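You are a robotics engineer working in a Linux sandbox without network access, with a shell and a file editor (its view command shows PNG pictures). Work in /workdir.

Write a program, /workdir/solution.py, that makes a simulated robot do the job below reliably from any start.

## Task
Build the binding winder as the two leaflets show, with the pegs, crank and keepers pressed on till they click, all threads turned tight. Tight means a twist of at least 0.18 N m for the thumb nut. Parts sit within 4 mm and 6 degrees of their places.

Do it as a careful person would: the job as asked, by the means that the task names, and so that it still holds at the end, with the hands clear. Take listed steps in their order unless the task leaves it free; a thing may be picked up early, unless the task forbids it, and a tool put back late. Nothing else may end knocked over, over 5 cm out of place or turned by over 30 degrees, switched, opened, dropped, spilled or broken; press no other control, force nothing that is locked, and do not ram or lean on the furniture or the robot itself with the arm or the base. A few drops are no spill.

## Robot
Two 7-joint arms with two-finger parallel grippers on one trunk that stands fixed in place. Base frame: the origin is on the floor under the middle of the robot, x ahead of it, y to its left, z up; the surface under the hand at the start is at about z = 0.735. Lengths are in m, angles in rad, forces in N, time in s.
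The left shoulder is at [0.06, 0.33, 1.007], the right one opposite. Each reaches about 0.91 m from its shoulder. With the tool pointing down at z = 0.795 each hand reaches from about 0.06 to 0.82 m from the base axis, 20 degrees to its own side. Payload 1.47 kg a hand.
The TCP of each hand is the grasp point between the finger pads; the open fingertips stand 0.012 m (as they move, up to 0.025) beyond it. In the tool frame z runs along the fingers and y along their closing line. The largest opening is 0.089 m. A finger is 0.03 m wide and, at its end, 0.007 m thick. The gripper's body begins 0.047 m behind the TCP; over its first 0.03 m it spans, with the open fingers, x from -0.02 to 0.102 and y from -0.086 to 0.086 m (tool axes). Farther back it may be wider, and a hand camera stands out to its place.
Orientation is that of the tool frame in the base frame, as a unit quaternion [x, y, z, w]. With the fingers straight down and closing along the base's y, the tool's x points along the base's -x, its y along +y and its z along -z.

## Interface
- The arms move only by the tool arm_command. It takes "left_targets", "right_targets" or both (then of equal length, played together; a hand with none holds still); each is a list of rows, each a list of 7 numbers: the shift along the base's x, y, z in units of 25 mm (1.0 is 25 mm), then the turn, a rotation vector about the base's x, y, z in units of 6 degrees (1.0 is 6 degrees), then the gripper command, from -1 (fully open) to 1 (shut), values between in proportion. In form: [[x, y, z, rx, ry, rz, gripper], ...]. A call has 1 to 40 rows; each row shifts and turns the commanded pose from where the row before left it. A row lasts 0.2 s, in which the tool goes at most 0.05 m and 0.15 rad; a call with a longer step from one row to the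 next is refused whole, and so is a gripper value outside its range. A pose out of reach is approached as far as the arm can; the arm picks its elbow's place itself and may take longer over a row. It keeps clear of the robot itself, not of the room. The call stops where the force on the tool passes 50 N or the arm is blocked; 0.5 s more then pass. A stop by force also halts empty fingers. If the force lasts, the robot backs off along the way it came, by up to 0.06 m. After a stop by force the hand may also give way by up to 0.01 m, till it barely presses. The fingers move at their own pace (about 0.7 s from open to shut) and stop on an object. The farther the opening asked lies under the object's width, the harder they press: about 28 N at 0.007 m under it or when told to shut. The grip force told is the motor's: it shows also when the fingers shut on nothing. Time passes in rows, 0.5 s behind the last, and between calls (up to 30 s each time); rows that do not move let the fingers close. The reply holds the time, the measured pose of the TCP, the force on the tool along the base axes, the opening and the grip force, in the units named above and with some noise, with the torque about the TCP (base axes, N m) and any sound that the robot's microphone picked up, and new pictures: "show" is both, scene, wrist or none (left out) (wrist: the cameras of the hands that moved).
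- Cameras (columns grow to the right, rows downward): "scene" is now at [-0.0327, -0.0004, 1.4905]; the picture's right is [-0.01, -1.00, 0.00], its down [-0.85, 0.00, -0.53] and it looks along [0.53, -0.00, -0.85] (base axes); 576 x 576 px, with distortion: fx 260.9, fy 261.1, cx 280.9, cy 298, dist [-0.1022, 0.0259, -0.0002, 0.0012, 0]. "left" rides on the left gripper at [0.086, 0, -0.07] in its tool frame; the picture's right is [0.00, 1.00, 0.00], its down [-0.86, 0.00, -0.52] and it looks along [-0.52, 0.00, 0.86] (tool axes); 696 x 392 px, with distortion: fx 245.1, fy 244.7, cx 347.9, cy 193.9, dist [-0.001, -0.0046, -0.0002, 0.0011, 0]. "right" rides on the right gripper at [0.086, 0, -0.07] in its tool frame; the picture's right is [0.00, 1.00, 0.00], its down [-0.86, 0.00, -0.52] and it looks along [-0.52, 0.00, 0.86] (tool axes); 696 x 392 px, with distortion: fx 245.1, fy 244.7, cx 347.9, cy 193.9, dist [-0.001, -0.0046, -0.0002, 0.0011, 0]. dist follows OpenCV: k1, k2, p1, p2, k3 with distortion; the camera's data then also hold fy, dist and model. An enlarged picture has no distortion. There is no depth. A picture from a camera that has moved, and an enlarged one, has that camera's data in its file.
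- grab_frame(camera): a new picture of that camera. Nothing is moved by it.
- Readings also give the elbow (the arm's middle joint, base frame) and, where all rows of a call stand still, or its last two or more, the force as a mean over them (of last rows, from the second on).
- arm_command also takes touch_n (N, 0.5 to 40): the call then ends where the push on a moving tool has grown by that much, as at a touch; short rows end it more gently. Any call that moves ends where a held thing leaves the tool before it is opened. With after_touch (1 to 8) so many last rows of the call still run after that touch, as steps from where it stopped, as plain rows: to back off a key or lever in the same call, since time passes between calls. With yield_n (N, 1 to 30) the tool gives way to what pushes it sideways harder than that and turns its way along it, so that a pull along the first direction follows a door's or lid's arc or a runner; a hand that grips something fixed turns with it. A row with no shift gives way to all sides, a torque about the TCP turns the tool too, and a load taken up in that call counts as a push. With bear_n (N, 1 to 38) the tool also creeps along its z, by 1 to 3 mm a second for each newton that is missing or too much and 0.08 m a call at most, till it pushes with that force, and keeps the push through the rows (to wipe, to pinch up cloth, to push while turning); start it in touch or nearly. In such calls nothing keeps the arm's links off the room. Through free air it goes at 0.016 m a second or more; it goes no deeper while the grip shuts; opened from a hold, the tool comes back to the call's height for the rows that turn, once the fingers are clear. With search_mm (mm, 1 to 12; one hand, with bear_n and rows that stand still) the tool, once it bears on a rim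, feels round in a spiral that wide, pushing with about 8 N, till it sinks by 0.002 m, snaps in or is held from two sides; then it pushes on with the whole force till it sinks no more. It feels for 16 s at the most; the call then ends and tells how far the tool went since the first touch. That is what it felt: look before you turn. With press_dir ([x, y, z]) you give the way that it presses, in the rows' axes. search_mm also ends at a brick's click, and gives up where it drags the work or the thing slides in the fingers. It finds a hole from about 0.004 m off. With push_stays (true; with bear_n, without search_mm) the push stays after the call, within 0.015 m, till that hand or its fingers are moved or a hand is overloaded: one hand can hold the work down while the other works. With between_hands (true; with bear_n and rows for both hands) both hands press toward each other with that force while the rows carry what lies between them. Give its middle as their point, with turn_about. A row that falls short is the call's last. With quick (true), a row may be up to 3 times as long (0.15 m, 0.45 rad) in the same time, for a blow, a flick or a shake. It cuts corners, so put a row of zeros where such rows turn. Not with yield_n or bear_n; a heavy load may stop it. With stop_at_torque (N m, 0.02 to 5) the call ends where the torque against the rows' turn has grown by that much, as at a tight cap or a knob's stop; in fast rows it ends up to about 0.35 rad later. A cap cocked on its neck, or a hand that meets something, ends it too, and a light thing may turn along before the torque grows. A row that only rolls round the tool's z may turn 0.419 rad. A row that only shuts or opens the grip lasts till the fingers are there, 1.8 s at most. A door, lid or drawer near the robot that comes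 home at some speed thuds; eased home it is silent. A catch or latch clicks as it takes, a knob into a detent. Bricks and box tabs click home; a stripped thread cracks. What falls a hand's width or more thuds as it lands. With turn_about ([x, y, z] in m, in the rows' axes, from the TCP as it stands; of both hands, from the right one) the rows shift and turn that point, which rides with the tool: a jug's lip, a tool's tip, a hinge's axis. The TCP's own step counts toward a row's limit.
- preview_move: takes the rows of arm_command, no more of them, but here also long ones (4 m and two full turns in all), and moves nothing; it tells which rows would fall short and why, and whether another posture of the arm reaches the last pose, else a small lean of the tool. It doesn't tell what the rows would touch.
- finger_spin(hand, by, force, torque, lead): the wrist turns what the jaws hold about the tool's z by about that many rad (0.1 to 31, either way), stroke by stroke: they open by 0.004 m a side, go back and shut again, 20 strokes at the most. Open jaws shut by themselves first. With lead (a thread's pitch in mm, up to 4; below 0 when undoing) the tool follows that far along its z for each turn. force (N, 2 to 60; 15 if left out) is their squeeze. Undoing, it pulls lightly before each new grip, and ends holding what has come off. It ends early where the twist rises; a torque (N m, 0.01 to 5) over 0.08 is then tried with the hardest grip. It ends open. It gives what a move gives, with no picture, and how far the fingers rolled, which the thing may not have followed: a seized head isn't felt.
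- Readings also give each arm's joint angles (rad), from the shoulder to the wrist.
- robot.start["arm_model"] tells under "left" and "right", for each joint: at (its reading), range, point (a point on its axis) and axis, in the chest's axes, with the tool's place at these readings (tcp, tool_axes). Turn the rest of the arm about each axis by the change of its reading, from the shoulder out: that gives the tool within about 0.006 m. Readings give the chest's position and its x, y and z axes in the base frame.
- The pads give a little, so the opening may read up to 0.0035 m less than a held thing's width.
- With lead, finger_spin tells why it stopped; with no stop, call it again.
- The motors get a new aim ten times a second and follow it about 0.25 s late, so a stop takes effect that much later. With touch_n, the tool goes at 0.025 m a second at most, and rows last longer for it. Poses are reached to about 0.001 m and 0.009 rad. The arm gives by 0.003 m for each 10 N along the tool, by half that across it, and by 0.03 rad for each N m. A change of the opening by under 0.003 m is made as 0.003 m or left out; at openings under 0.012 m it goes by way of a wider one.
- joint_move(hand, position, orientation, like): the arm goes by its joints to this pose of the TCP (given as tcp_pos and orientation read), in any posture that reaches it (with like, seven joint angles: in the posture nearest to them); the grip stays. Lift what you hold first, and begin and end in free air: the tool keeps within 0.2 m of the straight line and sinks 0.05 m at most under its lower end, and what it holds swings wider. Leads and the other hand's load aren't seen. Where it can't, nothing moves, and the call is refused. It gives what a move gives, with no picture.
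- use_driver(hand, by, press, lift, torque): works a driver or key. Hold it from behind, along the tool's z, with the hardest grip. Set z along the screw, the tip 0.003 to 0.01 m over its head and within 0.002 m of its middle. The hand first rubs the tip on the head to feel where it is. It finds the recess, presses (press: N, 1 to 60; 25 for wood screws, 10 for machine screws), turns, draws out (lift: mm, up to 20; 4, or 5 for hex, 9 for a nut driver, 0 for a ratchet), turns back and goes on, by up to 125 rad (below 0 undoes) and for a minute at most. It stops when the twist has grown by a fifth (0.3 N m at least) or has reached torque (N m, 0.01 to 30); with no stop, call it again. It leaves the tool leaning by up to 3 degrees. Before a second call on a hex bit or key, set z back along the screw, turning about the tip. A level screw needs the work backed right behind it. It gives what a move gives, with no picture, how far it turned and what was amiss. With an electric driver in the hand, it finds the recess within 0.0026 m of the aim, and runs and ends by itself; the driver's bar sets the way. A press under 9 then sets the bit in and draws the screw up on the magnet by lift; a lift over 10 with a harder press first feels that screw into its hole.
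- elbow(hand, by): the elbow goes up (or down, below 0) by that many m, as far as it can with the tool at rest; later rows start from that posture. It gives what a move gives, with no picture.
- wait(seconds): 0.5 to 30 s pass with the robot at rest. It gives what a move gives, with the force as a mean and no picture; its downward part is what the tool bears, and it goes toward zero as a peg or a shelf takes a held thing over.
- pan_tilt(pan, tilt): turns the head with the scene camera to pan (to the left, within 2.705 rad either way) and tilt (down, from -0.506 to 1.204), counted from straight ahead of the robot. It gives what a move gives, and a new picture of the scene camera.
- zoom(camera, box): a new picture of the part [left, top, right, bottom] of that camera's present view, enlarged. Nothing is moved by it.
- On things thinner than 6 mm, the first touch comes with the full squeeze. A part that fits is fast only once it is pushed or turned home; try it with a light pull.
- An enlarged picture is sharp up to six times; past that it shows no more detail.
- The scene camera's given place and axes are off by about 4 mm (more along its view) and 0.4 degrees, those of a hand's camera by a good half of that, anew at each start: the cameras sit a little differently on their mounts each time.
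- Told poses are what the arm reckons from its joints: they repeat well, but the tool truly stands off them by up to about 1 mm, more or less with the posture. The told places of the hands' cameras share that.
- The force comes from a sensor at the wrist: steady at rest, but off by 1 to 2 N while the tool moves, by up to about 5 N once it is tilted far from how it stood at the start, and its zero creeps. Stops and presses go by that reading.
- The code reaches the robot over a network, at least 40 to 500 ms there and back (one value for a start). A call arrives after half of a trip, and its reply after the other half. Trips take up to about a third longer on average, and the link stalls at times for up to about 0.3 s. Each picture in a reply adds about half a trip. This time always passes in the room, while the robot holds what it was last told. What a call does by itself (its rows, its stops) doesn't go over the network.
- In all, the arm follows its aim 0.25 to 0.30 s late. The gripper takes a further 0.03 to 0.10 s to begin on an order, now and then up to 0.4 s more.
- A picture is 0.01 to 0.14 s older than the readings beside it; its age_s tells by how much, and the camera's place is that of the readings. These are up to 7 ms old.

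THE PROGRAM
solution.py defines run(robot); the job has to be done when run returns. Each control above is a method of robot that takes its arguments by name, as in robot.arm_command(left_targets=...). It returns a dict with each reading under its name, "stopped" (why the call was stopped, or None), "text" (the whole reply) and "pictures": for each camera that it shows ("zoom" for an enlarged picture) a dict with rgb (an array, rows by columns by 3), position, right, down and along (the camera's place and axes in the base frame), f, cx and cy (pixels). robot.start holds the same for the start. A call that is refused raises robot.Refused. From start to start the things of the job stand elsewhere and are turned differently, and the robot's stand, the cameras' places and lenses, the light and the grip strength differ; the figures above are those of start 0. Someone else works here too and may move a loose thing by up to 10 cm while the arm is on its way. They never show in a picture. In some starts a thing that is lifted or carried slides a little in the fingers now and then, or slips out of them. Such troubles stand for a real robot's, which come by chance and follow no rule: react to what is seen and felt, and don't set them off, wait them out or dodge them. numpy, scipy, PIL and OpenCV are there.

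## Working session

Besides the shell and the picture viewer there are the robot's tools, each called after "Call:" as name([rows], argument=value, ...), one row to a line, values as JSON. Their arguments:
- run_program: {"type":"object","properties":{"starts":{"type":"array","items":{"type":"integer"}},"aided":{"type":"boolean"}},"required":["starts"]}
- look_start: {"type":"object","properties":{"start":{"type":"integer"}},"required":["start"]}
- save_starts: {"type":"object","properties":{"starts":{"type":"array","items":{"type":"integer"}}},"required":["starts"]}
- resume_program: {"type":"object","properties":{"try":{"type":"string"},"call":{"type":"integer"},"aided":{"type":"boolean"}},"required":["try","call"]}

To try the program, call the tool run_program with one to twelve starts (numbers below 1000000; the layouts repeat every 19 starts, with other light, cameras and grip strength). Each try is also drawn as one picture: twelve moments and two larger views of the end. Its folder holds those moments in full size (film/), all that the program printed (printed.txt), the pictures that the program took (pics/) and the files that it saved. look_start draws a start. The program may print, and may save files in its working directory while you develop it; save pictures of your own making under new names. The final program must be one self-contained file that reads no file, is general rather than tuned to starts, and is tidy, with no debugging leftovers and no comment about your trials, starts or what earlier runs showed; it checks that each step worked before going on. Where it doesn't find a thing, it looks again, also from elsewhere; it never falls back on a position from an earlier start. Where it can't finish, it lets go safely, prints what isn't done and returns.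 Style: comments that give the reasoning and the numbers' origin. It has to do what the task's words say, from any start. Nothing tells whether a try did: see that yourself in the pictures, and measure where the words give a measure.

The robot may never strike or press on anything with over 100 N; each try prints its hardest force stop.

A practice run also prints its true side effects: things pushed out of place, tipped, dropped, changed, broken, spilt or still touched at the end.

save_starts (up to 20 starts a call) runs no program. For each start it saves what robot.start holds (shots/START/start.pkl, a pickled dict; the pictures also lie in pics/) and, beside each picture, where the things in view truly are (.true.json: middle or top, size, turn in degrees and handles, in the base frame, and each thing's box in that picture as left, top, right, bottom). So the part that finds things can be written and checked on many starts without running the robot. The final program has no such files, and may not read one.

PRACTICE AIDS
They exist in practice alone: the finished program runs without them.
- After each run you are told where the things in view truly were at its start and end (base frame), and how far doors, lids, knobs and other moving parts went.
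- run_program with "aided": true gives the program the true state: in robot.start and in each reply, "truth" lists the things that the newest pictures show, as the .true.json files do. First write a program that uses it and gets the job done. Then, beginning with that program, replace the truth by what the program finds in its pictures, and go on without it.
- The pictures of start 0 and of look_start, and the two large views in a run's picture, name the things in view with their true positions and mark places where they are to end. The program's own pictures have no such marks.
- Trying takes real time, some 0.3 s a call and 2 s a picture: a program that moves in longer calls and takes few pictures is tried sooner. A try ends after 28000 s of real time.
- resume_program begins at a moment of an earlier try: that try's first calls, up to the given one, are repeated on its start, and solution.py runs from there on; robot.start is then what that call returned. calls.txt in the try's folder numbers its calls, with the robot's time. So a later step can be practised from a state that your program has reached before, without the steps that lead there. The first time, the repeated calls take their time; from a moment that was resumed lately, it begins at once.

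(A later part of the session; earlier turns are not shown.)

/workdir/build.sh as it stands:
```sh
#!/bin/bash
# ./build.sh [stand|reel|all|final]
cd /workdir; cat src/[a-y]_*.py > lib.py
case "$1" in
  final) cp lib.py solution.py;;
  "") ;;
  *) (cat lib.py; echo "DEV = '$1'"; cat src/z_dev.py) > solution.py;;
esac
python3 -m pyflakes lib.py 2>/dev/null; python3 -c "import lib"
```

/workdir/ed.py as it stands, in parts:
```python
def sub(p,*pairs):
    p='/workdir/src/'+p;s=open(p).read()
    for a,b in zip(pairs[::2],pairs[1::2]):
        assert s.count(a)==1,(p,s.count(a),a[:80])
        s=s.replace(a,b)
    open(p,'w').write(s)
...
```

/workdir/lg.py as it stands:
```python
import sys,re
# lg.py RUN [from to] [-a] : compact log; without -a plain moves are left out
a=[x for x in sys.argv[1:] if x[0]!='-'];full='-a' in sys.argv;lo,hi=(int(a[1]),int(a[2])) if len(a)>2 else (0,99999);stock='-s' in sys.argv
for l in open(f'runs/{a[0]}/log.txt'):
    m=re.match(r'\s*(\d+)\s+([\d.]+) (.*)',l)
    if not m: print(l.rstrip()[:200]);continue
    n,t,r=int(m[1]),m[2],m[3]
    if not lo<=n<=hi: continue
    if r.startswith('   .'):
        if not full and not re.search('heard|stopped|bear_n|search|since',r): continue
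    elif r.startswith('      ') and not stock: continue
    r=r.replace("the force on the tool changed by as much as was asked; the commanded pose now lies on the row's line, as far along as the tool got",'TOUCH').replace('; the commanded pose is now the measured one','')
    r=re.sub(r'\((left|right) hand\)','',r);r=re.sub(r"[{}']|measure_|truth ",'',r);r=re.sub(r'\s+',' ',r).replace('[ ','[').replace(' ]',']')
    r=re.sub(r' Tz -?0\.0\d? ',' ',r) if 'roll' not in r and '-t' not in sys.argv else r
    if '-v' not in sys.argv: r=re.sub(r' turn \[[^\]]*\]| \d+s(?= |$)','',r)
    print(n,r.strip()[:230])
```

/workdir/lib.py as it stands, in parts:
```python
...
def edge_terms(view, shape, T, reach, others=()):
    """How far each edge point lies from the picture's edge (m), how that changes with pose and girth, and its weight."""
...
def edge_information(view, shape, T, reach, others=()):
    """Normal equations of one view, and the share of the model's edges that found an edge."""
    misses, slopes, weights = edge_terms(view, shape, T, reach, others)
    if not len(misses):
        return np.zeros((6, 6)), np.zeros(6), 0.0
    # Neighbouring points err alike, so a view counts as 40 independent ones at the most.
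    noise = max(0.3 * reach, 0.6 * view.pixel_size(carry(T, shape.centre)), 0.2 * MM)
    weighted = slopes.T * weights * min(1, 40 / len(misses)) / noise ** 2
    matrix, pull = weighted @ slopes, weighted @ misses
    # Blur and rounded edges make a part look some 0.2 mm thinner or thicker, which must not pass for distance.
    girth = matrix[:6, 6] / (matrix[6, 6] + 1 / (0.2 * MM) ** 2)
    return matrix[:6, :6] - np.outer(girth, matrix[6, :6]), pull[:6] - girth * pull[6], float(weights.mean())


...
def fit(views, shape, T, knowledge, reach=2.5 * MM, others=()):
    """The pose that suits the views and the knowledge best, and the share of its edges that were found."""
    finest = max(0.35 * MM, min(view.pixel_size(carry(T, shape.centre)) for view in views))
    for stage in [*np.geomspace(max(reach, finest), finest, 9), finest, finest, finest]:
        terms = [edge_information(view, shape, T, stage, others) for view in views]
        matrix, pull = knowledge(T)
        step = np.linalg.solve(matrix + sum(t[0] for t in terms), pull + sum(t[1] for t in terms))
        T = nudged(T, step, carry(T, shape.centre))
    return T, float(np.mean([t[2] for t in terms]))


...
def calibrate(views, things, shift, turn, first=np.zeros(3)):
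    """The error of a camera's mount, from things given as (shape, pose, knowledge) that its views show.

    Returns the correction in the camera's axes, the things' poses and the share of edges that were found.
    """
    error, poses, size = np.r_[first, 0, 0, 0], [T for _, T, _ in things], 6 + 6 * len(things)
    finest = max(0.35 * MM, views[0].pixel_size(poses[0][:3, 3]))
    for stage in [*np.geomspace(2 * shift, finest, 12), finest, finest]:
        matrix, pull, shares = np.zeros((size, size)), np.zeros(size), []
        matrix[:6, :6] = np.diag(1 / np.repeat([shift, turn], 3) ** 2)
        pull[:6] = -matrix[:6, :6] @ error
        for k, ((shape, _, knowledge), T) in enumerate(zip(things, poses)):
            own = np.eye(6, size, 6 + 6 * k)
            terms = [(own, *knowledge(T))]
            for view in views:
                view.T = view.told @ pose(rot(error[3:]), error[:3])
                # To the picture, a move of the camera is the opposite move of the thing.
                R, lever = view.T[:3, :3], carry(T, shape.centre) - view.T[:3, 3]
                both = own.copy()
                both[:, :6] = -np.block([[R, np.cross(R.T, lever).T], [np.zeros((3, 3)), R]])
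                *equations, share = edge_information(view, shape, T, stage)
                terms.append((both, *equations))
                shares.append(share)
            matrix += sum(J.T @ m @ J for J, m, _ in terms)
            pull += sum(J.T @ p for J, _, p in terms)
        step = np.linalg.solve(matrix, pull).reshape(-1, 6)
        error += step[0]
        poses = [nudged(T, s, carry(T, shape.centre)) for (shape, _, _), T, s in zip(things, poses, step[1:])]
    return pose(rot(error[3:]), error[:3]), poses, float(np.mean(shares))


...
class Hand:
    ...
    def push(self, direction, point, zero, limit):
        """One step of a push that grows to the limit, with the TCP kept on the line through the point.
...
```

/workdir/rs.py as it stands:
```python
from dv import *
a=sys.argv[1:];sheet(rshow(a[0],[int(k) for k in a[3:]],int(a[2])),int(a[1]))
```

```bash
cd /workdir; export OMP_NUM_THREADS=1; grep -n "SCREW" runs/018_start*/log.txt | cut -c1-80; python3 lg.py 018_start0 196 270 -a -t | cut -c1-130 | awk '!/a r 3 /' ; python3 lg.py 018_start3 222 238 -a -t | cut -c1-130
```

```text
runs/018_start0/log.txt:168: 177  262.4 SCREW_NUT axle+disc nut
runs/018_start0/log.txt:321: 320  497.2 SCREW_NUT axle+disc nut
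runs/018_start1/log.txt:242: 236  445.5 SCREW_NUT axle+disc nut
runs/018_start3/log.txt:171: 180  276.1 SCREW_NUT axle+disc nut
196 . a l 4 [515.7 -166.8 818.5] F [1.1, 1.8, -0.6] Tz -0.12 w 0.0
197 . a l 2 [517.1 -166.7 817.5] F [1.2, 1.9, -0.6] Tz -0.14 w 0.0
198 . a l 2 [515.7 -167. 817.5] F [1.3, 1.8, -0.7] Tz -0.15 w 0.0
199 . a l 2 [516.9 -166.7 818.6] F [1.3, 1.8, -0.6] Tz -0.16 w 0.0
200 . a l 9 touch_n: 5 [515.1 -189.4 805.4] F [1.4, 2.0, -0.7] Tz -0.17 w 0.0
201 . a l 3 [515.2 -189.1 805.4] F [1.5, 2.0, -0.7] Tz -0.17 w 0.0
202 . a l 4 bear_n: np.float64(5.3) [516.5 -189.3 800.5] F [0.1, 4.0, 5.7] Tz -0.18 w 0.0
203 . a r 14 stop_at_torque: 0.07 [515.9 -245.1 865.3] F [-0.2, 0.8, 0.3] Tz -0.03 w 28.8 stopped in row 12 : the torque grew by t
204 . a l 1 [514.4 -188.9 801.8] F [1.4, 2.1, -0.8] Tz -0.15 w 0.0
205 . a r 14 [515.8 -245.5 865.8] F [0.8, -0.2, 0.2] Tz -0.01 w 28.8
206 . a l 6 bear_n: np.float64(13.3) [515.5 -189.2 799.8] F [-1.6, 6.0, 12.7] Tz -0.32 w 0.0
214 . a l 1 [515.5 -190.1 799.8] F [1.3, -0.6, 3.3] Tz -0.16 w 0.0
215 . a r 9 [516.6 -245.1 866.3] F [0.6, 2.1, 2.4] Tz 0.01 w 30.7
216 . a l 4 bear_n: np.float64(5.3) [515.5 -189.4 799.3] F [0.3, 1.2, 5.6] Tz -0.18 w 0.0
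217 . a r 14 stop_at_torque: 0.07 [516.2 -245.4 865.] F [1.0, 1.5, 0.7] Tz 0.02 w 30.4 stopped in row 7 : the torque grew by the a
218 . a l 1 [515.1 -186.9 801.6] F [1.4, 1.7, -0.9] Tz -0.15 w 0.0
219 . a r 10 [516.4 -245.6 865.1] F [0.7, -0.5, 0.1] Tz 0.0 w 30.4
220 . a l 6 bear_n: np.float64(13.3) [517.3 -187.8 799.1] F [-2.1, 7.8, 13.6] Tz -0.28 w 0.0
228 . a l 1 [514.6 -188.8 799.1] F [1.6, 1.7, 2.7] Tz -0.15 w 0.0
229 . a r 8 [517.5 -245.7 864.9] F [1.0, -0.4, 0.1] Tz 0.01 w 29.5
230 . a l 4 bear_n: np.float64(5.3) [514.6 -188.4 798.5] F [1.1, 2.8, 5.6] Tz -0.16 w 0.0
231 . a r 14 stop_at_torque: 0.07 [517.8 -246. 864.8] F [3.3, -2.1, 2.4] Tz 0.02 w 28.8
232 . a l 1 [515.6 -188.9 801.1] F [1.4, 1.8, -0.7] Tz -0.16 w 0.0
233 . a r 19 [517. -245.3 863.9] F [1.0, -0.6, 0.2] Tz 0.0 w 31.2
234 . a l 4 bear_n: np.float64(5.3) [516.3 -188.9 799.3] F [0.1, 4.3, 5.9] Tz -0.18 w 0.0
235 . a r 14 stop_at_torque: 0.07 [518.1 -244.1 864.] F [1.4, 0.8, 0.3] Tz -0.01 w 30.7 stopped in row 4 : the torque grew by the 
236 . a l 1 [515.4 -187.8 801.6] F [1.4, 1.9, -1.0] Tz -0.16 w 0.0
237 . a r 9 [518.6 -245. 864.] F [0.9, -0.5, 0.3] Tz 0.0 w 29.5
238 . a l 6 bear_n: np.float64(13.3) [517.2 -188.5 798.] F [-1.2, 6.7, 12.8] Tz -0.27 w 0.0
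246 . a l 1 [514.3 -187.2 795.7] F [1.8, 2.4, -1.0] Tz -0.14 w 0.0
247 . a r 9 [518.7 -245.8 864.6] F [0.1, -3.5, 2.3] Tz 0.01 w 31.2
248 . a l 4 bear_n: np.float64(5.3) [515. -186.9 794.3] F [-0.2, 6.8, 5.7] Tz -0.19 w 0.0
249 . a r 14 stop_at_torque: 0.07 [518.8 -244.8 864.9] F [-0.2, -0.9, 0.7] Tz 0.0 w 30.7 stopped in row 7 : the torque grew by the
250 . a l 1 [514.6 -189.7 801.6] F [1.3, 1.9, -0.8] Tz -0.14 w 0.0
251 . a r 12 [519.8 -245.5 865.3] F [0.7, -2.5, 1.3] Tz -0.01 w 28.8
252 . a l 6 bear_n: np.float64(13.3) [516.4 -190.1 797.6] F [-2.1, 7.5, 13.1] Tz -0.32 w 0.0
260 . a l 1 [513.9 -189.7 798.2] F [1.3, 2.3, 2.4] Tz -0.14 w 0.0
261 . a r 8 [520.1 -245.5 865.5] F [0.5, -1.5, 2.7] Tz 0.0 w 31.2
262 . a l 4 bear_n: np.float64(5.3) [514. -189.8 798.] F [-0.3, 3.9, 5.7] Tz -0.18 w 0.0
263 . a r 14 stop_at_torque: 0.07 [520. -245.6 865.2] F [0.1, -1.4, 1.2] Tz 0.0 w 30.7 stopped in row 5 : the torque grew by the a
264 . a l 1 [515.2 -189.3 802.9] F [1.1, 1.8, -1.1] Tz -0.12 w 0.0
265 . a r 9 [520.7 -245.6 865.2] F [1.1, -0.8, 0.4] Tz 0.0 w 29.5
266 . a l 6 bear_n: np.float64(13.3) [517.8 -189. 798.3] F [-1.8, 7.2, 13.6] Tz -0.23 w 0.0
222 . a l 1 [426.1 -137.9 801.] F [0.9, -0.3, 0.2] Tz -0.05 w 0.0
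223 . a r 19 [455.4 -188.4 859.5] F [0.1, -0.1, 0.0] Tz -0.01 w 28.9
224 . a l 4 bear_n: np.float64(6.6) [425.4 -138.5 799.8] F [-1.4, 2.6, 7.5] Tz -0.04 w 0.0
225 . a r 14 stop_at_torque: 0.07 [456.1 -188.7 858.4] F [0.0, -0.8, 0.1] Tz 0.0 w 28.9
226 . a l 1 [426.8 -138.9 801.6] F [0.6, -0.3, 0.3] Tz -0.02 w 0.0
227 . a r 19 [455.8 -188.7 858.9] F [0.2, -0.4, 0.0] Tz -0.02 w 30.8
228 . a l 4 bear_n: np.float64(6.6) [427. -139.6 799.6] F [-0.9, 1.9, 6.8] Tz -0.05 w 0.0
229 . a r 14 stop_at_torque: 0.07 [455.4 -187.8 858.8] F [-0.9, 1.1, 0.2] Tz -0.14 w 30.8 stopped in row 6 : the torque grew by th
230 . a l 1 [428.3 -136.7 802.2] F [0.9, -0.6, 0.5] Tz -0.04 w 0.0
231 . a r 9 [455.8 -187.8 858.8] F [-0.4, -0.4, 0.3] Tz -0.01 w 28.9
232 . a l 6 bear_n: np.float64(14.6) [428.1 -137.1 797.7] F [-2.8, 4.9, 14.7] Tz -0.05 w 0.0
233 . a r 3 [454.8 -187.7 858.6] F [-3.3, 0.2, 0.6] Tz 0.23 w 28.9
234 . a r 3 [454.8 -187.7 858.6] F [-3.6, 0.5, 0.5] Tz 0.3 w 28.9
235 . a l 1 [423. -141. 798.1] F [2.1, 0.6, 3.8] Tz 0.01 w 0.0
236 . a r 3 [455.8 -187.8 858.4] F [-0.4, -0.6, 0.0] Tz -0.02 w 44.0
237 . a r 4 [456. -187.9 939.3] F [-0.1, -0.8, 0.2] Tz -0.02 w 44.0
238 . a l 3 [400.4 -92.4 832.5] F [0.6, -0.5, 0.5] Tz -0.02 w 0.0
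238 PLAN M30 crank l w57 tilt13 az-111 c0.3 short0 open73 care1 -> l w57 tilt75 az-69 c1.2 short0 open73 care1 seat real 807
238 TAKE crank
```

```bash
cd /workdir; cat ed.py
python3 - <<'E'
from ed import *
sub('d_edges','''    """Normal equations of one view, and the share of the model's edges that found an edge."""
    misses, slopes, weights = edge_terms(view, shape, T, reach, others)
    if not len(misses):
        return np.zeros((6, 6)), np.zeros(6), 0.0
''','''    """Normal equations of one view, and for each of the model's edge points how clearly it found an edge."""
    misses, slopes, weights = edge_terms(view, shape, T, reach, others)
    if not len(misses):
        return np.zeros((6, 6)), np.zeros(6), weights
''','''pull[:6] - girth * pull[6], float(weights.mean())
''','''pull[:6] - girth * pull[6], weights


def share_found(weights):
    """The share of the edge points in all views that found an edge; fewer than 30 points prove little."""
    return float(sum(w.sum() for w in weights) / max(30, sum(map(len, weights))))
''','''    return T, float(np.mean([t[2] for t in terms]))''','''    return T, share_found([t[2] for t in terms])''',
'''matrix, pull, shares = np.zeros((size, size))''','''matrix, pull, found = np.zeros((size, size))''',
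'''                *equations, share = edge_information(view, shape, T, stage)
                terms.append((both, *equations))
                shares.append(share)''','''                *equations, weights = edge_information(view, shape, T, stage)
                terms.append((both, *equations))
                found.append(weights)''','''poses, float(np.mean(shares))''','''poses, share_found(found)''')
E
./build.sh; export OMP_NUM_THREADS=1; time python3 rp.py 018_start0 018_start1 018_start3 +block -v | cut -c1-120 | grep measure_flat
```

```text
def sub(p,*pairs):
    p='/workdir/src/'+p;s=open(p).read()
    for a,b in zip(pairs[::2],pairs[1::2]):
        assert s.count(a)==1,(p,s.count(a),a[:80])
        s=s.replace(a,b)
    open(p,'w').write(s)
def between(p,a,b,new):
    """replace from the start of a up to (not including) b"""
    p='/workdir/src/'+p;s=open(p).read();assert s.count(a)==1,(s.count(a),a);i=s.index(a);j=s.index(b,i+1) if b else len(s);open(p,'w').write(s[:i]+new+s[j:])
018_start0 7 measure_flat block None [-0.3  -0.33 -0.34] [-0.3  -0.33 -0.34]
018_start0 12 measure_flat block None [-0.41 -0.18 -0.59] [-0.41 -0.18 -0.59]
018_start0 18 measure_flat block None [-0.56 -0.41  0.47] [-0.56 -0.41  0.47]
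018_start0 24 measure_flat block None [-0.6   0.82  0.29] [-0.6   0.82  0.29]
018_start0 27 measure_flat block None [-0.53 -0.62  0.24] [-0.53 -0.62  0.24]
018_start0 32 measure_flat block None [-0.15  0.63  0.2 ] [-0.15  0.63  0.2 ]
018_start0 38 measure_flat block False [-3.15  5.63  0.2 ] [-3.15  5.63  0.2 ]
018_start0 42 measure_flat block False [0.05 0.27 0.14] [0.05 0.27 0.14]
018_start0 48 measure_flat block False [0.05 0.25 0.11] [0.05 0.25 0.11]
018_start0 52 measure_flat block False [0.03 0.25 0.13] [0.03 0.25 0.13]
018_start0 58 measure_flat block False [0.05 0.27 0.14] [0.05 0.27 0.14]
018_start0 62 measure_flat block False [0.03 0.26 0.12] [0.03 0.26 0.12]
018_start1 7 measure_flat block None [-0.18 -0.1   0.21] [-0.18 -0.1   0.21]
018_start1 12 measure_flat block False [-0.18 -0.1   0.21] [-0.18 -0.1   0.21]
018_start1 16 measure_flat block False [ 0.22 -0.17  0.2 ] [ 0.22 -0.17  0.2 ]
018_start1 23 measure_flat block None [ 0.04  0.13 -0.52] [ 0.04  0.13 -0.52]
018_start1 29 measure_flat block None [-0.12  0.13  0.73] [-0.12  0.13  0.73]
018_start1 35 measure_flat block None [0.2  0.18 0.58] [0.2  0.18 0.58]
018_start1 38 measure_flat block None [ 0.49 -0.25  0.31] [ 0.49 -0.25  0.31]
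018_start1 44 measure_flat block False [0.49 3.75 0.31] [0.49 3.75 0.31]
018_start1 48 measure_flat block None [-0.5   1.64  1.08] [-0.5   1.64  1.08]
018_start3 7 measure_flat block None [0.34 0.5  0.66] [0.34 0.5  0.66]
018_start3 12 measure_flat block None [-0.15 -0.02 -0.63] [-0.15 -0.02 -0.63]
018_start3 18 measure_flat block None [ 0.21  0.58 -0.23] [ 0.21  0.58 -0.23]
018_start3 24 measure_flat block None [ 0.56  0.74 -0.11] [ 0.56  0.74 -0.11]
018_start3 27 measure_flat block None [0.57 1.22 0.04] [0.57 1.22 0.04]
018_start3 33 measure_flat block None [-1.5  -0.21  0.1 ] [-1.5  -0.21  0.1 ]
('measure_flat', 'block') 18 rms old [0.52 0.64 0.49] new [0.52 0.64 0.49] mean z 0.1Traceback (most recent call last):
  File "<stdin>", line 2, in <module>
  File "/workdir/ed.py", line 2, in sub
    p='/workdir/src/'+p;s=open(p).read()
                          ~~~~^^^
FileNotFoundError: [Errno 2] No such file or directory: '/workdir/src/d_edges'

real	0m36.322s
user	0m32.870s
sys	0m2.340s
```

```bash
cd /workdir; cat > ed.py <<'E'
import glob
def _p(p): return glob.glob('/workdir/src/'+p+'*')[0]
def sub(p,*pairs):
    p=_p(p);s=open(p).read()
    for a,b in zip(pairs[::2],pairs[1::2]):
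        assert s.count(a)==1,(p,s.count(a),a[:80])
        s=s.replace(a,b)
    open(p,'w').write(s)
def between(p,a,b,new):
    """replace from the start of a up to (not including) b"""
    p=_p(p);s=open(p).read();assert s.count(a)==1,(s.count(a),a);i=s.index(a);j=s.index(b,i+1) if b else len(s);open(p,'w').write(s[:i]+new+s[j:])
E
python3 - <<'E'
from ed import *
sub('d_edges','''    """Normal equations of one view, and the share of the model's edges that found an edge."""
    misses, slopes, weights = edge_terms(view, shape, T, reach, others)
    if not len(misses):
        return np.zeros((6, 6)), np.zeros(6), 0.0
''','''    """Normal equations of one view, and for each of the model's edge points how clearly it found an edge."""
    misses, slopes, weights = edge_terms(view, shape, T, reach, others)
    if not len(misses):
        return np.zeros((6, 6)), np.zeros(6), weights
''','''pull[:6] - girth * pull[6], float(weights.mean())
''','''pull[:6] - girth * pull[6], weights


def share_found(weights):
    """The share of the edge points in all views that found an edge; fewer than 30 points prove little."""
    return float(sum(w.sum() for w in weights) / max(30, sum(map(len, weights))))
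''','''    return T, float(np.mean([t[2] for t in terms]))''','''    return T, share_found([t[2] for t in terms])''',
'''matrix, pull, shares = np.zeros((size, size))''','''matrix, pull, found = np.zeros((size, size))''',
'''                *equations, share = edge_information(view, shape, T, stage)
                terms.append((both, *equations))
                shares.append(share)''','''                *equations, weights = edge_information(view, shape, T, stage)
                terms.append((both, *equations))
                found.append(weights)''','''poses, float(np.mean(shares))''','''poses, share_found(found)''')
E
./build.sh; export OMP_NUM_THREADS=1; python3 rp.py 018_start0 018_start1 +block -v | cut -c1-120 | grep measure_flat | grep -E " (12|16|38|42|44|48|58) "; python3 rs.py 018_start0 6 260 38 42; cp v/a.png v/b.png
```

```text
018_start0 12 measure_flat block None [-0.41 -0.18 -0.59] [-0.41 -0.18 -0.59]
018_start0 38 measure_flat block None [-3.15  5.63  0.2 ] [0.02 1.59 0.48]
018_start0 42 measure_flat block None [0.05 0.27 0.14] [-0.07  2.03  0.05]
018_start0 48 measure_flat block None [0.05 0.25 0.11] [-0.14  1.86  0.03]
018_start0 58 measure_flat block None [0.05 0.27 0.14] [-0.02  1.87  0.12]
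018_start1 12 measure_flat block None [-0.18 -0.1   0.21] [-0.25 -0.25 -0.1 ]
018_start1 16 measure_flat block None [ 0.22 -0.17  0.2 ] [-0.35 -0.9   0.33]
018_start1 38 measure_flat block None [ 0.49 -0.25  0.31] [ 0.49 -0.25  0.31]
018_start1 44 measure_flat block None [0.49 3.75 0.31] [-1.22  1.37  1.25]
018_start1 48 measure_flat block None [-0.5   1.64  1.08] [-0.5   1.64  1.08]
```

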